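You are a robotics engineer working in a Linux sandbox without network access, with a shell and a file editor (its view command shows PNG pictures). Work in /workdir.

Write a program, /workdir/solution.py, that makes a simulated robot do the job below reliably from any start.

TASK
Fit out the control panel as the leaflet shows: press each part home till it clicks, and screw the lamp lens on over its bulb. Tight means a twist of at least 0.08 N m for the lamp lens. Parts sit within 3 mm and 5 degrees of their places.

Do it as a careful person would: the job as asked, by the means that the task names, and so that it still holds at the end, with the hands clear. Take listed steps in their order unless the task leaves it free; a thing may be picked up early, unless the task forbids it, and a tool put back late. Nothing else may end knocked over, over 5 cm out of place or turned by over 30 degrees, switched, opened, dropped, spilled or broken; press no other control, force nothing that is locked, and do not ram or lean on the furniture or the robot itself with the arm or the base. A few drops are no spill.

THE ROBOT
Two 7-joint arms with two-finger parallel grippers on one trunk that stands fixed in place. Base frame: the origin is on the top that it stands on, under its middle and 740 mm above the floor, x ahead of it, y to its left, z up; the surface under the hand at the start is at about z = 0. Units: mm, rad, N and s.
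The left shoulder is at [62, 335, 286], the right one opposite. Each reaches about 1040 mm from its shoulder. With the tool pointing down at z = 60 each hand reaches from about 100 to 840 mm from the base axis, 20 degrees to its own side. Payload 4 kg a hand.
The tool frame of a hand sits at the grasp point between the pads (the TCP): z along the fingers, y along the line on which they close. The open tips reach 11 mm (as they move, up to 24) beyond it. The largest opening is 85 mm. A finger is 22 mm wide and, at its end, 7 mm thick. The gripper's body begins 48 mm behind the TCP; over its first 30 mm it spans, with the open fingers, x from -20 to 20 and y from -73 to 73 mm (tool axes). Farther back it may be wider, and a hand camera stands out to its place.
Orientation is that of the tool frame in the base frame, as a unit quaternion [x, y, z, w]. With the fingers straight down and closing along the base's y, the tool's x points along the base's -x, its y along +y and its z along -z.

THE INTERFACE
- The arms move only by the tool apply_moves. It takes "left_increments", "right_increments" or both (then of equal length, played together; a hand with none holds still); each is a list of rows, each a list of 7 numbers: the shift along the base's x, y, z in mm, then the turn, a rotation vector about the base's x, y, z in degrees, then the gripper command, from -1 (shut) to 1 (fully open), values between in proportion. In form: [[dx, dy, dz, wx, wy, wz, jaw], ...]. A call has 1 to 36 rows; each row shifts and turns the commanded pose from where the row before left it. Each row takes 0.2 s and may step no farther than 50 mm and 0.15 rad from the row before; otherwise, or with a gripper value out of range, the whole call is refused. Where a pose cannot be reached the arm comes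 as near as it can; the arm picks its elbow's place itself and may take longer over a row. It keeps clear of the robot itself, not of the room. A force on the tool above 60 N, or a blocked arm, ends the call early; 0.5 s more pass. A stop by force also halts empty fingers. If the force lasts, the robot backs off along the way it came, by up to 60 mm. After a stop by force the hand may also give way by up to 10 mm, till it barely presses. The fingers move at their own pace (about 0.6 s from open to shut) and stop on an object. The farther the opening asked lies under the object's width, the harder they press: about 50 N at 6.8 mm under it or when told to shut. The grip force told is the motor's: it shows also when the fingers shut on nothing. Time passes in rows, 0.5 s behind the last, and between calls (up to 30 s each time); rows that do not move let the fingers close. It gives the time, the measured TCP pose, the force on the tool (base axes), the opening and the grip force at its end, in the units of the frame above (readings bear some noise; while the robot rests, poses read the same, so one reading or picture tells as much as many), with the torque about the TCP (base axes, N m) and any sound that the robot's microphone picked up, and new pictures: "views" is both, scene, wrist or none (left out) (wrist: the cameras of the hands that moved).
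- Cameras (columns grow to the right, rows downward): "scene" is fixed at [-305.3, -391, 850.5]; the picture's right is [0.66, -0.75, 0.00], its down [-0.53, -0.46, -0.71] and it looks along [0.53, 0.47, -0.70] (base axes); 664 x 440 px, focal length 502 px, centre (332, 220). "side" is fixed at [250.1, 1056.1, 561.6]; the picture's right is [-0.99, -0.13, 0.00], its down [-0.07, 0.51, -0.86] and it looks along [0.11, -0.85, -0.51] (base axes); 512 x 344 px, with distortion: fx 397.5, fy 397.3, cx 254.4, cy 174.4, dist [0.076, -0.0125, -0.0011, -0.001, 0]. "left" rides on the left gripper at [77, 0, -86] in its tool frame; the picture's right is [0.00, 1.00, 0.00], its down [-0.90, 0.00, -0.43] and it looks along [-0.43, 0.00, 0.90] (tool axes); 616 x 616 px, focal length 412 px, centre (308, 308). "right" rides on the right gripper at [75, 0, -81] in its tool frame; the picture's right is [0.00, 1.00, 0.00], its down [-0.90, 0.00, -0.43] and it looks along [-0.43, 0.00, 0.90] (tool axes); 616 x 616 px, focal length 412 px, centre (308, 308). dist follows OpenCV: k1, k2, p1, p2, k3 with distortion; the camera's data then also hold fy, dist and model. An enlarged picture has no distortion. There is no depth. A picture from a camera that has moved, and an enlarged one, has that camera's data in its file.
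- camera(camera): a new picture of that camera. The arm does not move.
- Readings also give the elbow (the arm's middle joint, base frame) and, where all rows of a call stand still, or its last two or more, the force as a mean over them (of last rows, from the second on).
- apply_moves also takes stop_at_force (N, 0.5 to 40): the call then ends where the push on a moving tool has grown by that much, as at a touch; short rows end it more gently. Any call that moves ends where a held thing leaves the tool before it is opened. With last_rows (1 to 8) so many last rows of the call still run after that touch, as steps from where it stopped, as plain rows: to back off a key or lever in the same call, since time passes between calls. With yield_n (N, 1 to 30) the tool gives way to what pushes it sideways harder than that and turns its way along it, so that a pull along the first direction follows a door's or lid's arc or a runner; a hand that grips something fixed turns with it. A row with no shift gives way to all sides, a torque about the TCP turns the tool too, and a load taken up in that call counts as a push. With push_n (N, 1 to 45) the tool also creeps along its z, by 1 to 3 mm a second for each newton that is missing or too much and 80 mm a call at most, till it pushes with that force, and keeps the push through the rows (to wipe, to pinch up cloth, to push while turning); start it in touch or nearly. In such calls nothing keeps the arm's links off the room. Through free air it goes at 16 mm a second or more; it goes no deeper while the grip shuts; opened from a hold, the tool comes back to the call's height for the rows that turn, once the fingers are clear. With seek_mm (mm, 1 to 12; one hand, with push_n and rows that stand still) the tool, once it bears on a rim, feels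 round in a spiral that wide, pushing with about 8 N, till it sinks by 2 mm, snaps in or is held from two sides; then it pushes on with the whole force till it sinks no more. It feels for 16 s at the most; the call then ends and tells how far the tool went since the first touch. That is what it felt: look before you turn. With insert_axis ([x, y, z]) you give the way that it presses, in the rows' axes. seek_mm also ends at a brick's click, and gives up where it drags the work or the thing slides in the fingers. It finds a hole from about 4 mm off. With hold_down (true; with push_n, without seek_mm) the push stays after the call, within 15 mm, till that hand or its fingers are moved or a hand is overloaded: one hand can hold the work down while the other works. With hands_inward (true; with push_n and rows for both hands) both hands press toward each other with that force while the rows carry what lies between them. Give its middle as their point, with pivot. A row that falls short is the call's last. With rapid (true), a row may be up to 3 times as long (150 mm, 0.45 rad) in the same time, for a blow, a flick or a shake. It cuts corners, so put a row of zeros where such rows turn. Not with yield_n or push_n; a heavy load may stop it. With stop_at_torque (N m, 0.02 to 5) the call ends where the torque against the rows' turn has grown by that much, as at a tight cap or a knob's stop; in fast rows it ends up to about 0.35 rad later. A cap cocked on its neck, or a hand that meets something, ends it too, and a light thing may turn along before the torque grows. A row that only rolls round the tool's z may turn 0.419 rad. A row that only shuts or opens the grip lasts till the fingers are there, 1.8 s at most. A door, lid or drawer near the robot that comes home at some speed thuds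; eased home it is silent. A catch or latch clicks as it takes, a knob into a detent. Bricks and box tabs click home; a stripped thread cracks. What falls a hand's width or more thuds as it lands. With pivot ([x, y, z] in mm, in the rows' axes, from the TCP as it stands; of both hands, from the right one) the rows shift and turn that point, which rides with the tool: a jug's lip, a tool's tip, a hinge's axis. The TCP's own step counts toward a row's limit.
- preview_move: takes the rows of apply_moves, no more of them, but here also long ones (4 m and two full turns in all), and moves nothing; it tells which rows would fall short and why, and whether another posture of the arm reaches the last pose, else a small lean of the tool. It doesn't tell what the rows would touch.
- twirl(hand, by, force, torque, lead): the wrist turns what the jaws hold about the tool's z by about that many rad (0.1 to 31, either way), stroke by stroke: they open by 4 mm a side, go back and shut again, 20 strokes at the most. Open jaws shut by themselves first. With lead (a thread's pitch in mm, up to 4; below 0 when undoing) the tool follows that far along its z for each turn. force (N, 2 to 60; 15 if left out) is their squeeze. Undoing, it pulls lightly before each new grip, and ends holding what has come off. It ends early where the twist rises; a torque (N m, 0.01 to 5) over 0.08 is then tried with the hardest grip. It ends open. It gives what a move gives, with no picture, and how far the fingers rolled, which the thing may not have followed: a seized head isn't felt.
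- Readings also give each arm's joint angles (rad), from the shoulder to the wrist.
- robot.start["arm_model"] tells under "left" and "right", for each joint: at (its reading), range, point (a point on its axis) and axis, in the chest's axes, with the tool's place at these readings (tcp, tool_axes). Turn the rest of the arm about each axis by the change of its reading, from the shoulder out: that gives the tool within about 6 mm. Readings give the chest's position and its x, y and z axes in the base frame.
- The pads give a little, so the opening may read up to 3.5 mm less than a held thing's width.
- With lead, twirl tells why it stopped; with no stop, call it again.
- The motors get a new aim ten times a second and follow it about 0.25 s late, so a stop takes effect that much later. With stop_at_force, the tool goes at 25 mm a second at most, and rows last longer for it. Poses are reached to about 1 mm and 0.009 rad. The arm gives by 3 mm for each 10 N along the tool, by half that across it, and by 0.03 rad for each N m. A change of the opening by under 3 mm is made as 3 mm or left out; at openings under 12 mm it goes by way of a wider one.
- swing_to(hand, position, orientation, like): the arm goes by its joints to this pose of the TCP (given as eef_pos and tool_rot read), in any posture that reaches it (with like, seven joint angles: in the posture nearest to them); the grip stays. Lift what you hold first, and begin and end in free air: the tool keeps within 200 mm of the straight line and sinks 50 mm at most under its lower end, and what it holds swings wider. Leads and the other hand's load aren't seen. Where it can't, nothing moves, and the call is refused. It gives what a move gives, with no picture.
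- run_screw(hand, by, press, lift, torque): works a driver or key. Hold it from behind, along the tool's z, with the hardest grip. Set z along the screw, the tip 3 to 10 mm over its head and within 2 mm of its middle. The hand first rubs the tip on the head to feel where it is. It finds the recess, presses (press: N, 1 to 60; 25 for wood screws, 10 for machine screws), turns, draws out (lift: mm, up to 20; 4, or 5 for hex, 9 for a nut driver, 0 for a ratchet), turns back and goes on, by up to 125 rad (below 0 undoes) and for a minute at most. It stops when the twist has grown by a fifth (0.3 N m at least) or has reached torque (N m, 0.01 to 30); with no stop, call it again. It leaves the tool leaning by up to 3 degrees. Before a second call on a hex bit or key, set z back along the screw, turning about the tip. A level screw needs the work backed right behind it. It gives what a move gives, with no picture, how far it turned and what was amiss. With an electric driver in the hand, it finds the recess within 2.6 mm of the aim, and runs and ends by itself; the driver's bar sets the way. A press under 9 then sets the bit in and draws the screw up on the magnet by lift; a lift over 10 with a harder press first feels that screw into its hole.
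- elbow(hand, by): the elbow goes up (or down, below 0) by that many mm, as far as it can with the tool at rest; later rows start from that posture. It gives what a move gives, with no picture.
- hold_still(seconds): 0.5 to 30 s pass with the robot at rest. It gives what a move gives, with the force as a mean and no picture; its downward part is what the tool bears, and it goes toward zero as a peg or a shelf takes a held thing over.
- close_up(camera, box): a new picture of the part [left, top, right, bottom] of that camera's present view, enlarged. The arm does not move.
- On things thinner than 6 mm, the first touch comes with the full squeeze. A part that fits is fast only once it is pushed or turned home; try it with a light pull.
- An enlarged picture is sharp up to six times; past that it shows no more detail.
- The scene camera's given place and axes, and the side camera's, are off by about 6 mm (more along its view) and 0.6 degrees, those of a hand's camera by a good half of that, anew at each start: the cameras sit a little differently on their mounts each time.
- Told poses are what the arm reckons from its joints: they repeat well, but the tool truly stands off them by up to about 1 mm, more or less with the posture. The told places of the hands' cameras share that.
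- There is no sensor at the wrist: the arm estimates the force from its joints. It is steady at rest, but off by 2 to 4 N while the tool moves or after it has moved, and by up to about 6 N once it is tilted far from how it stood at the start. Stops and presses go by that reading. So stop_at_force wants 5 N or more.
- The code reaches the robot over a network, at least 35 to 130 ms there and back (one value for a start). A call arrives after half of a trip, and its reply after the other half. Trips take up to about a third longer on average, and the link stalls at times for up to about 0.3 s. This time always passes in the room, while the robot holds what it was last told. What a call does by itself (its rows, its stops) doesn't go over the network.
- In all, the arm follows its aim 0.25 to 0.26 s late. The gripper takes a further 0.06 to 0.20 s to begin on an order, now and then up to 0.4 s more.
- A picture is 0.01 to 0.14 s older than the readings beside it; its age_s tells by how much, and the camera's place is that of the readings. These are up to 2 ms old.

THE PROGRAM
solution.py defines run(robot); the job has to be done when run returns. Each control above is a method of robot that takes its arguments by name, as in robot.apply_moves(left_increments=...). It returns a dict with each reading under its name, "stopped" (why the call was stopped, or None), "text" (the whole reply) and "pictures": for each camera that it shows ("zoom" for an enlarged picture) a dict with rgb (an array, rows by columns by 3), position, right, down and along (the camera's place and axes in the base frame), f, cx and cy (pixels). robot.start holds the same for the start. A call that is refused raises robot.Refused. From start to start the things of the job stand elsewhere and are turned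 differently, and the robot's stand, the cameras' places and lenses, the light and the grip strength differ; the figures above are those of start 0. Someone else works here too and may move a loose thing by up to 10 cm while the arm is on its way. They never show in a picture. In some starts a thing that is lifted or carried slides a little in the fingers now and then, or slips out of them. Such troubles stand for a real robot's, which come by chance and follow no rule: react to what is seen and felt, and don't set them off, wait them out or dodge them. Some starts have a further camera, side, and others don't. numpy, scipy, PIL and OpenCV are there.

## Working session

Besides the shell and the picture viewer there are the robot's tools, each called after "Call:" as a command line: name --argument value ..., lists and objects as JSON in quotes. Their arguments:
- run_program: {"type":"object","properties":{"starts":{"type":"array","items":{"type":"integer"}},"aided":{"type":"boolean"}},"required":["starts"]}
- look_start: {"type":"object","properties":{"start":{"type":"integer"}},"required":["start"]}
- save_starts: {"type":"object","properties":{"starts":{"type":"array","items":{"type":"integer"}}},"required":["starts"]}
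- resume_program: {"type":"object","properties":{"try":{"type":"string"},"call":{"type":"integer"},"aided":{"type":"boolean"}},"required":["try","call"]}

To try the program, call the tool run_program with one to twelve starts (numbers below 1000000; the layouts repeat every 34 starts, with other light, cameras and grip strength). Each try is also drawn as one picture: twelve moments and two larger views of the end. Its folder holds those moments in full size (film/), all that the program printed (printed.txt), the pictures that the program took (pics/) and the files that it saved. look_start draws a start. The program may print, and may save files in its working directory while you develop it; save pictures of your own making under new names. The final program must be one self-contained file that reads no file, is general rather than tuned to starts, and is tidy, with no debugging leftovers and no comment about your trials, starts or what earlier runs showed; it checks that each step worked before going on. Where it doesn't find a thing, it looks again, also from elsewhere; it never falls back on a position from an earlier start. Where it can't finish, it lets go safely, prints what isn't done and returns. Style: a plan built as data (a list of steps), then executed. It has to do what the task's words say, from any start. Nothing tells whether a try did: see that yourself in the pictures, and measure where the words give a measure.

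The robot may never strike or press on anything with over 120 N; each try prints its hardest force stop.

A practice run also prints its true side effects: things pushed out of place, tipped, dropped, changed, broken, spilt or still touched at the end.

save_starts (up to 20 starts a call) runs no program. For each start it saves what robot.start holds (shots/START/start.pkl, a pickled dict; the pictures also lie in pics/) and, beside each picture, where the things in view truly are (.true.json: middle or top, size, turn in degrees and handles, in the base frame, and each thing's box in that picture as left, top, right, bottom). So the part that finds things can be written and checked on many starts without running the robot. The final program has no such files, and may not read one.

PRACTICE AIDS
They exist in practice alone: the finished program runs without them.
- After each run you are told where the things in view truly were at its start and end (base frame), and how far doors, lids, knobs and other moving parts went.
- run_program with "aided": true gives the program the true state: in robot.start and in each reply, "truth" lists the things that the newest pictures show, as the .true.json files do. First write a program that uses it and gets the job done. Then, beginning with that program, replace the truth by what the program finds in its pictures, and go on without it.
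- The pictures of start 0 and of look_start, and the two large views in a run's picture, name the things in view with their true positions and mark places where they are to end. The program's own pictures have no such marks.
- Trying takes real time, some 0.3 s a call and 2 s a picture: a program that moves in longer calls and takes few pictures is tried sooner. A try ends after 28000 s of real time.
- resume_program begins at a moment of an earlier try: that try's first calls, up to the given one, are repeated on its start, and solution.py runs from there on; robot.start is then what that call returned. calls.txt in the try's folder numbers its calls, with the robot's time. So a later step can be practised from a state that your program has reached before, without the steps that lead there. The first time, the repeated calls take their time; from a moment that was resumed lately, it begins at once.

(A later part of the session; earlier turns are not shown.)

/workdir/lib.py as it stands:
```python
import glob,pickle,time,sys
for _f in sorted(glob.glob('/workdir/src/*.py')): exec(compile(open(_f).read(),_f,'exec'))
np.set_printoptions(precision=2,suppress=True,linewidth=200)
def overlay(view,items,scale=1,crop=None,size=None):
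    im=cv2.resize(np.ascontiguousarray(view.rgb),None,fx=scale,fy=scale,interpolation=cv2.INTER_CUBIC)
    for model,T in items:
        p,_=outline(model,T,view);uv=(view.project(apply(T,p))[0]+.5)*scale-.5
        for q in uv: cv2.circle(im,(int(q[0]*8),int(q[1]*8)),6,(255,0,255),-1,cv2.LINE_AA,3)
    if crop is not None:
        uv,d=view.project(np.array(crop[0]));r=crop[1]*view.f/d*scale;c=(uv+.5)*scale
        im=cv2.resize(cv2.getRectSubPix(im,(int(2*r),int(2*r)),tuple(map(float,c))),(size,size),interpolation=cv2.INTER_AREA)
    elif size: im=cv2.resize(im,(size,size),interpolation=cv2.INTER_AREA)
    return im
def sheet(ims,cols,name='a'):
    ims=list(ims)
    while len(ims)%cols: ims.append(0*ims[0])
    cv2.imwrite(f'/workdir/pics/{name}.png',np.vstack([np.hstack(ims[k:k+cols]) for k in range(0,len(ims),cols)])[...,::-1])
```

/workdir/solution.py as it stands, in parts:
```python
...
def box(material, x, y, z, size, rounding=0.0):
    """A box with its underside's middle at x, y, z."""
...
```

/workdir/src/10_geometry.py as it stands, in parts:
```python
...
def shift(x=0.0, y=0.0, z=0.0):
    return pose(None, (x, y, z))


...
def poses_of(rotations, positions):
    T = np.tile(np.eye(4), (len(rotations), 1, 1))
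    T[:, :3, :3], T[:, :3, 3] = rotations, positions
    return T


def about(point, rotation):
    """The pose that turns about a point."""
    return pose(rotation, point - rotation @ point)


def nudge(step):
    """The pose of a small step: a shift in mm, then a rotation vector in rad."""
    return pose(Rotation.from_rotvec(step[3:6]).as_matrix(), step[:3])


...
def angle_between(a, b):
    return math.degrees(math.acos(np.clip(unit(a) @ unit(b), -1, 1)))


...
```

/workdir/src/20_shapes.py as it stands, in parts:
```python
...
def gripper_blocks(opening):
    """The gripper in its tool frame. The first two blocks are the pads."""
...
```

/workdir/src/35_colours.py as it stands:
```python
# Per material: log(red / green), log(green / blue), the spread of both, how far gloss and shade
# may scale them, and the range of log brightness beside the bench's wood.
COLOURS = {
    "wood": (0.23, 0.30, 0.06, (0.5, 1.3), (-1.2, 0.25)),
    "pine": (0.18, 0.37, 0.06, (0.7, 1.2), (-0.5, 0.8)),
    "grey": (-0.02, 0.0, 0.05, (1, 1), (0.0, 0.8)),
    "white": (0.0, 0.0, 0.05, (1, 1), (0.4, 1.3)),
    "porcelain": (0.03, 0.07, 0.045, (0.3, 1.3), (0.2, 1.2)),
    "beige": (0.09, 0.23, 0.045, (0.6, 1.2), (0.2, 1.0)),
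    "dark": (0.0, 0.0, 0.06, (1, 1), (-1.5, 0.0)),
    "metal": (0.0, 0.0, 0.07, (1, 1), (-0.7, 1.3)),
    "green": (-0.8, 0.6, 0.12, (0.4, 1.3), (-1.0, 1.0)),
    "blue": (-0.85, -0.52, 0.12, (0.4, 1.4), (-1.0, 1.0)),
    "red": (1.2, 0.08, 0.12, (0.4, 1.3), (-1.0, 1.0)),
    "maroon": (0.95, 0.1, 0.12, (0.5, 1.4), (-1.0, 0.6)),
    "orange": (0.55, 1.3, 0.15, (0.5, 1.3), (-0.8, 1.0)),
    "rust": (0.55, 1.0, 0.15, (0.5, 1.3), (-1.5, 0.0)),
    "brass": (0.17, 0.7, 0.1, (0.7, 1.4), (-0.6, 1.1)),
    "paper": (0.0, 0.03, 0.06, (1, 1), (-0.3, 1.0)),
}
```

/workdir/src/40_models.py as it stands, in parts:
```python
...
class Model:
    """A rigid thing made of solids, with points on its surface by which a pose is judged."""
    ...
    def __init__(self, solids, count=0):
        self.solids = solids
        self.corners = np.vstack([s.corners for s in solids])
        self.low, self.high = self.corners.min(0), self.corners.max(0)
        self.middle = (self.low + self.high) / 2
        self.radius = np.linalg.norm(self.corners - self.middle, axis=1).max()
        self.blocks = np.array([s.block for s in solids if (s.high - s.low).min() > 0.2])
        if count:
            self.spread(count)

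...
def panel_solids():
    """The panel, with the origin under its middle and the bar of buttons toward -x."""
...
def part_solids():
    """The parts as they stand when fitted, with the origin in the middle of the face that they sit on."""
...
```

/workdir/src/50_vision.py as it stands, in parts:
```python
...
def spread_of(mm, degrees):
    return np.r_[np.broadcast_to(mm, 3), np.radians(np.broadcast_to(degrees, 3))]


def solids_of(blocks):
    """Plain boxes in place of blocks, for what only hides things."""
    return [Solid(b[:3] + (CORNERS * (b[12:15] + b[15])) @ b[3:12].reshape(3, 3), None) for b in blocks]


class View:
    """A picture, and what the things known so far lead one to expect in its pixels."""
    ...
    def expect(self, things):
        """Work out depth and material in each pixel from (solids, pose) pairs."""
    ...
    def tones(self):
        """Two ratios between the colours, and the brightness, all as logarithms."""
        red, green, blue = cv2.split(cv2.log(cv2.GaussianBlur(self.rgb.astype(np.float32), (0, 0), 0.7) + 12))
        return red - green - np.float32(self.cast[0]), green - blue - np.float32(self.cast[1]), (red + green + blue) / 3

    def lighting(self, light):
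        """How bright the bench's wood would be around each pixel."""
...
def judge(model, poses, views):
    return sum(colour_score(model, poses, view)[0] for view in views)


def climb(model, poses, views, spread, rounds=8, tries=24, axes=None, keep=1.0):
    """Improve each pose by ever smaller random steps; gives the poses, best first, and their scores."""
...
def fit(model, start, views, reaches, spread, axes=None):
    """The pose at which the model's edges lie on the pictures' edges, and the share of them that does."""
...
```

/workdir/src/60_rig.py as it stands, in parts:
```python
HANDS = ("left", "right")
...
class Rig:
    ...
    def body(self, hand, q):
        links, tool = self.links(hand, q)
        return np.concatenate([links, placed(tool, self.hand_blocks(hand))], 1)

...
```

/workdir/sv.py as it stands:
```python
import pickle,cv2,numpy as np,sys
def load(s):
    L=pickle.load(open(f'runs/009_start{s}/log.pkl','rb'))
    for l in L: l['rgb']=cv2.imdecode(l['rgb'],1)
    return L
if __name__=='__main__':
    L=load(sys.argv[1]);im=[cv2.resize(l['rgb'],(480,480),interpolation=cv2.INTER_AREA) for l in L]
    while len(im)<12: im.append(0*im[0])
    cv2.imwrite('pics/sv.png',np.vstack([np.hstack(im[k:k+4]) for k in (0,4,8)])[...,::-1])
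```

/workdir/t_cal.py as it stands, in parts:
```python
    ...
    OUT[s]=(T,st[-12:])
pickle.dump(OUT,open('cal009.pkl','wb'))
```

```bash
cd /workdir
cat > t_col.py <<'E'
exec(open('lib.py').read())
import sv
PANEL=Model(panel_solids());CAL=pickle.load(open('cal009.pkl','rb'))
TABLE=[box('wood',35,0,-30,(800,1200,30))]
for s in CAL:
    L=sv.load(s);T,m=CAL[s]
    for h in HANDS:
        S={}
        for l in L:
            if l['hand']!=h: continue
            v=View(l,h);v.pose=v.told@nudge(m[:6] if h=='left' else m[6:]);v.robot=[(solids_of(gripper_blocks(l['w'][h])),l['tools'][h])]
            v.expect([(TABLE,T),(PANEL.solids,T)]);a,b,li=v.tones();rel=li-v.lighting(li)
            for n in ('wood','grey','white','dark','green'):
                k=cv2.erode((v.label==MATERIALS.index(n)).astype('u1'),np.ones((3,3)))>0
                S.setdefault(n,[]).append(np.column_stack([a[k],b[k],rel[k],li[k]]))
        S={n:np.vstack(x) for n,x in S.items()};c=np.r_[np.median(S['grey'],0)[:2],0,0]
        print(s,h[0],c[:2],*[(np.median(x,0)-c)[:3] for x in S.values()],np.exp(np.median(S['wood'][:,3])).round()-12)
E
python3 t_col.py
```

```text
0 l [-0.    0.04] [0.21 0.23 0.01] [0.   0.   0.47] [ 0.01 -0.02  0.79] [ 0.01 -0.02 -0.01] [-0.33  0.25  0.19] 112.0
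0 r [-0.05  0.02] [0.21 0.23 0.  ] [0.   0.   0.52] [ 0.01 -0.03  0.72] [ 0.01 -0.01 -0.04] [-0.41  0.32  0.14] 111.0
1 l [-0.02  0.05] [0.22 0.23 0.01] [0.   0.   0.47] [ 0.02 -0.04  0.79] [ 0.01 -0.02  0.  ] [-0.56  0.44  0.17] 112.0
1 r [-0.13 -0.02] [0.21 0.23 0.01] [0.   0.   0.47] [ 0.01 -0.01  0.79] [ 0.   -0.02  0.01] [-0.4   0.33  0.15] 123.0
5 l [-0.03  0.04] [0.2  0.23 0.  ] [0.   0.   0.39] [ 0.01 -0.    0.37] [-0.01 -0.02 -0.03] [nan nan nan] 113.0
5 r [-0.03  0.02] [0.21 0.23 0.01] [0.   0.   0.48] [ 0.02 -0.03  0.77] [ 0.01 -0.02 -0.01] [-0.45  0.37  0.15] 120.0
6 l [-0.06  0.  ] [0.23 0.25 0.01] [0.   0.   0.48] [ 0.05 -0.    0.82] [ 0.01 -0.01  0.01] [-0.49  0.35  0.17] 108.0
6 r [-0.05 -0.  ] [0.21 0.23 0.01] [0.   0.   0.49] [0.05 0.   0.76] [ 0.01 -0.01 -0.  ] [-0.36  0.25  0.21] 139.0
7 l [-0.02  0.02] [0.22 0.25 0.01] [0.   0.   0.49] [ 0.03 -0.01  0.8 ] [ 0.01 -0.02  0.03] [-0.55  0.44  0.14] 105.0
7 r [-0.06  0.  ] [0.21 0.24 0.01] [0.   0.   0.48] [ 0.03 -0.    0.81] [ 0.01 -0.02  0.02] [-0.36  0.28  0.15] 124.0
9 l [0.02 0.03] [0.22 0.24 0.01] [0.   0.   0.47] [ 0.02 -0.02  0.83] [ 0.01 -0.02  0.02] [-0.33  0.25  0.11] 106.0
9 r [0.06 0.08] [0.21 0.24 0.  ] [0.   0.   0.53] [-0.01 -0.02  0.72] [ 0.01 -0.01  0.03] [-0.32  0.24  0.13] 121.0
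12 l [-0.    0.04] [0.22 0.24 0.01] [0.   0.   0.48] [ 0.01 -0.04  0.81] [ 0.01 -0.02  0.04] [-0.38  0.32  0.07] 111.0
12 r [-0.01  0.03] [0.21 0.24 0.01] [0.  0.  0.5] [ 0.01 -0.03  0.65] [ 0.01 -0.01  0.05] [-0.32  0.24  0.18] 139.0
14 l [-0.02  0.03] [0.22 0.24 0.01] [0.   0.   0.48] [ 0.02 -0.02  0.78] [ 0.01 -0.02  0.02] [-0.55  0.44  0.2 ] 114.0
14 r [-0.03  0.03] [0.21 0.24 0.01] [0.   0.   0.47] [ 0.03 -0.02  0.79] [ 0.01 -0.02  0.01] [-0.48  0.39  0.18] 122.0
16 l [-0.    0.05] [0.22 0.24 0.01] [0.   0.   0.47] [ 0.02 -0.01  0.83] [ 0.01 -0.02  0.02] [-0.32  0.24  0.14] 96.0
16 r [-0.02  0.03] [0.21 0.24 0.  ] [0.   0.   0.51] [ 0.02 -0.02  0.73] [ 0.01 -0.01  0.01] [-0.31  0.24  0.13] 126.0
18 l [-0.03  0.04] [0.22 0.23 0.01] [0.   0.   0.48] [ 0.02 -0.02  0.79] [ 0.01 -0.01 -0.07] [-0.35  0.26  0.26] 104.0
18 r [-0.02  0.06] [0.21 0.23 0.  ] [0.   0.   0.53] [ 0.01 -0.04  0.61] [ 0.01 -0.01 -0.11] [-0.47  0.37  0.15] 125.0
24 l [0.03 0.05] [0.22 0.23 0.01] [0.   0.   0.41] [ 0.   -0.03  0.65] [ 0.01 -0.02 -0.05] [nan nan nan] 108.0
24 r [-0.02  0.04] [0.21 0.23 0.01] [0.  0.  0.5] [ 0.02 -0.04  0.67] [ 0.01 -0.01 -0.01] [-0.48  0.38  0.11] 148.0
28 l [0.01 0.05] [0.21 0.22 0.01] [0.   0.   0.46] [ 0.02 -0.02  0.83] [ 0.01 -0.02 -0.02] [-0.34  0.26  0.18] 97.0
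28 r [-0.05  0.02] [0.21 0.23 0.  ] [0.   0.   0.53] [ 0.03 -0.02  0.73] [ 0.01 -0.02  0.01] [-0.33  0.25  0.15] 119.0
numpy/_core/fromnumeric.py:3860: RuntimeWarning: Mean of empty slice.
  return _methods._mean(a, axis=axis, dtype=dtype,
numpy/_core/_methods.py:136: RuntimeWarning: invalid value encountered in divide
  ret = um.true_divide(
```

```bash
cd /workdir && python3 - <<'E'
s=open('src/40_models.py').read()
s=s.replace('''        self.middle = (self.low + self.high) / 2
        self.radius''','''        body = np.vstack([s.corners for s in solids if s.material == solids[0].material])
        self.middle, self.size = (body.min(0) + body.max(0)) / 2, np.ptp(body, axis=0)
        self.radius''')
open('src/40_models.py','w').write(s)
s=open('src/35_colours.py').read()
s=s.replace('"wood": (0.23, 0.30, 0.06, (0.5, 1.3), (-1.2, 0.25))','"wood": (0.21, 0.25, 0.06, (0.5, 1.4), (-1.2, 0.2))').replace('"grey": (-0.02, 0.0,','"grey": (0.0, 0.0,')
open('src/35_colours.py','w').write(s)
E
cat >> src/50_vision.py <<'E'


ANY_TURN = Rotation.random(900, random_state=3).as_matrix()
CUBE_TURNS = Rotation.create_group("O").as_matrix()


def distinct(model, poses, count):
    """The first of the poses that differ from each other."""
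    chosen = []
    for T in poses:
        if all(angle_between(T[:3, 2], S[:3, 2]) > 25 or (model.upright_turns and turn_apart(model, T, S) > 25) for S in chosen):
            chosen.append(T)
        if len(chosen) == count:
            break
    return np.array(chosen)
E
cat > t_dim0.py <<'E'
exec(open('lib.py').read())
L=pickle.load(open('calib0.pkl','rb'))
PANEL=Model(panel_solids());T0=shift(320.45,179.94,.75)
TABLE=[box('wood',35,0,-30,(800,1200,30))]
K={'fuse':'fuse','bulb':'bulb','relay':'relay','plug':'link plug','timer':'timer','red':'red button','green':'green button','lens':'lens'}
M={k:Model(v,260) for k,v in part_solids().items()}
groups={}
for i,l in enumerate(L):
    if l['tag']!='panel': groups.setdefault((l['tag'],tuple(np.round(l['pt'][:2]))),[]).append(i)
ims=[];OUT=[]
for (tag,pt),I in groups.items():
    V=[]
    for i in I:
        l=L[i];v=View(l,l['hand']);v.pose=l['C'];v.cast=np.array([0,.04] if l['hand']=='left' else [-.05,.02]);V.append(v.expect([(TABLE,T0),(PANEL.solids,T0)]))
    m=M[K[tag]];t=time.time();c=np.array(L[I[0]]['pt'],float)
    P=poses_of(ANY_TURN,c-ANY_TURN@m.middle);sc=judge(m,P,V)
    P,sc=climb(m,P[np.argsort(-sc)[:50]],V,spread_of(5,15),8,20,keep=.75)
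    P=np.array([P[0]@about(m.middle,R) for R in CUBE_TURNS]+list(P));P,sc=climb(m,P,V,spread_of(2.5,8),8,20,keep=.8)
    T,sh=fit(m,P[0],V,[2.5,2,1.5,1,.6],spread_of(5,10))
    print(tag,pt,I,sc[:4].round(),T[:3,3],T[:3,2],round(sh,2),round(time.time()-t,2))
    ims+=[overlay(v,[(m,T)],size=380) for v in V[:2]];OUT.append((K[tag],I,T))
sheet(ims,5);pickle.dump(OUT,open('dim0.pkl','wb'))
E
python3 t_dim0.py
```

```text
fuse (np.int64(343), np.int64(365)) [3, 10, 15, 21] [5635. 5615. 5448. 5418.] [342.09 354.05   1.34] [0.3  0.82 0.5 ] 0.29 0.2
bulb (np.int64(317), np.int64(-9)) [4, 11, 45, 46, 47] [664. 643. 643. 640.] [311.31  -3.04  15.1 ] [ 0.57 -0.49 -0.66] 0.39 0.21
relay (np.int64(169), np.int64(120)) [5, 16, 22] [3076. 3066. 3032. 2882.] [171.98 132.77   9.11] [-0.32 -0.95  0.04] 0.48 0.15
plug (np.int64(216), np.int64(383)) [6, 17, 23] [4080. 4073. 3990. 3929.] [218.11 378.91   6.15] [-0.46  0.88  0.12] 0.72 0.15
timer (np.int64(461), np.int64(53)) [35, 36, 37, 38] [4498. 4481. 4409. 4312.] [442.73  53.54  22.38] [ 0.9  -0.04  0.44] 0.54 0.22
red (np.int64(301), np.int64(-313)) [39, 40, 41] [5284. 5268. 5237. 5235.] [ 302.01 -312.41    3.35] [-0.06 -0.08  1.  ] 0.9 0.15
green (np.int64(209), np.int64(-39)) [42, 43, 44] [3039. 3015. 3007. 2966.] [209.66 -37.51  -1.1 ] [-0.   -0.03  1.  ] 0.98 0.13
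lens (np.int64(494), np.int64(404)) [48, 49, 50, 51] [6019. 6007. 5987. 5965.] [511.01 410.13  15.05] [-0.92 -0.38  0.01] 0.55 0.2
plug (np.int64(453), np.int64(594)) [52, 53, 54, 55] [5219. 5209. 5176. 5084.] [453.53 588.26   7.45] [ 0.11  0.99 -0.04] 0.62 0.23
fuse (np.int64(413), np.int64(554)) [56, 57, 58, 59] [5592. 5315. 5204. 4929.] [418.29 546.93  12.03] [-0.55  0.82 -0.15] 0.63 0.23
```

View /workdir/pics/a.png

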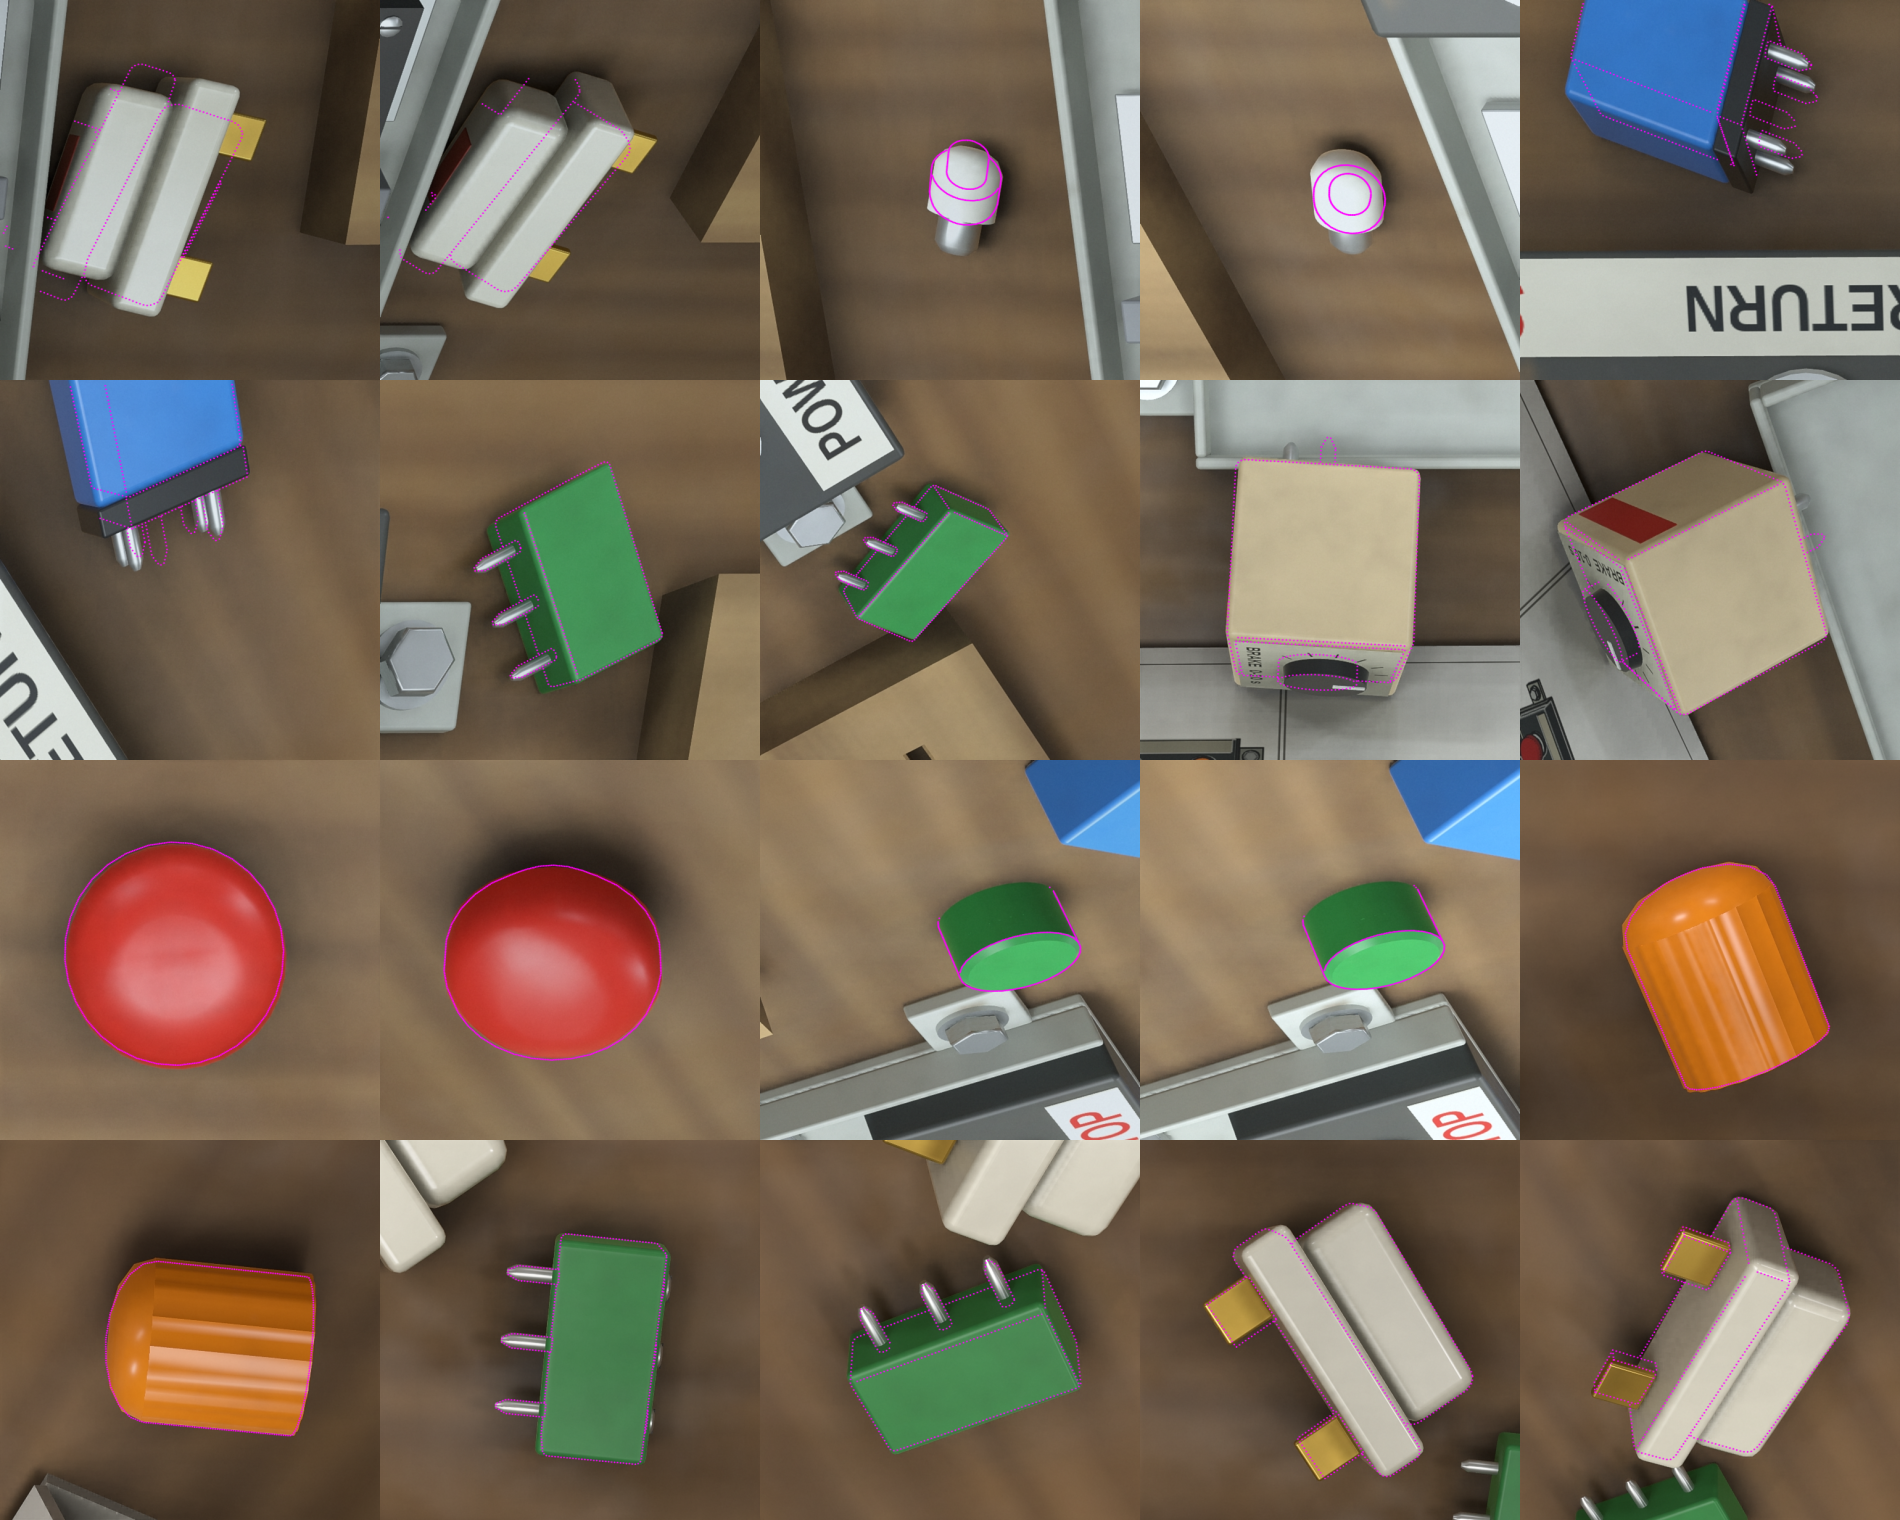

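```bash
cd /workdir && cat > t_ev.py <<'E'
exec(open('lib.py').read())
L=pickle.load(open('calib0.pkl','rb'))
PANEL=Model(panel_solids());T0=shift(320.45,179.94,.75)
TABLE=[box('wood',35,0,-30,(800,1200,30))]
ims=[]
for i,mats in ((3,['porcelain','brass','maroon']),(4,['white','metal','wood']),(22,['blue','dark','metal']),(38,['beige','maroon','dark']),(57,['porcelain','brass','wood'])):
    l=L[i];v=View(l,l['hand']);v.pose=l['C'];v.cast=np.array([0,.04] if l['hand']=='left' else [-.05,.02]);v.expect([(TABLE,T0),(PANEL.solids,T0)])
    ims.append(v.rgb);ims.append(np.dstack([v.usual]*3))
    for m in mats:
        g=FOR[v.suits[MATERIALS.index(m)]]-AGAINST[v.usual];ims.append(np.clip(np.dstack([-g/3,g/1.6,0*g])*255,0,255).astype('u1'))
sheet([cv2.resize(i,(280,280),interpolation=cv2.INTER_AREA) for i in ims],5)
E
python3 t_ev.py
```

```text
(no output)
```

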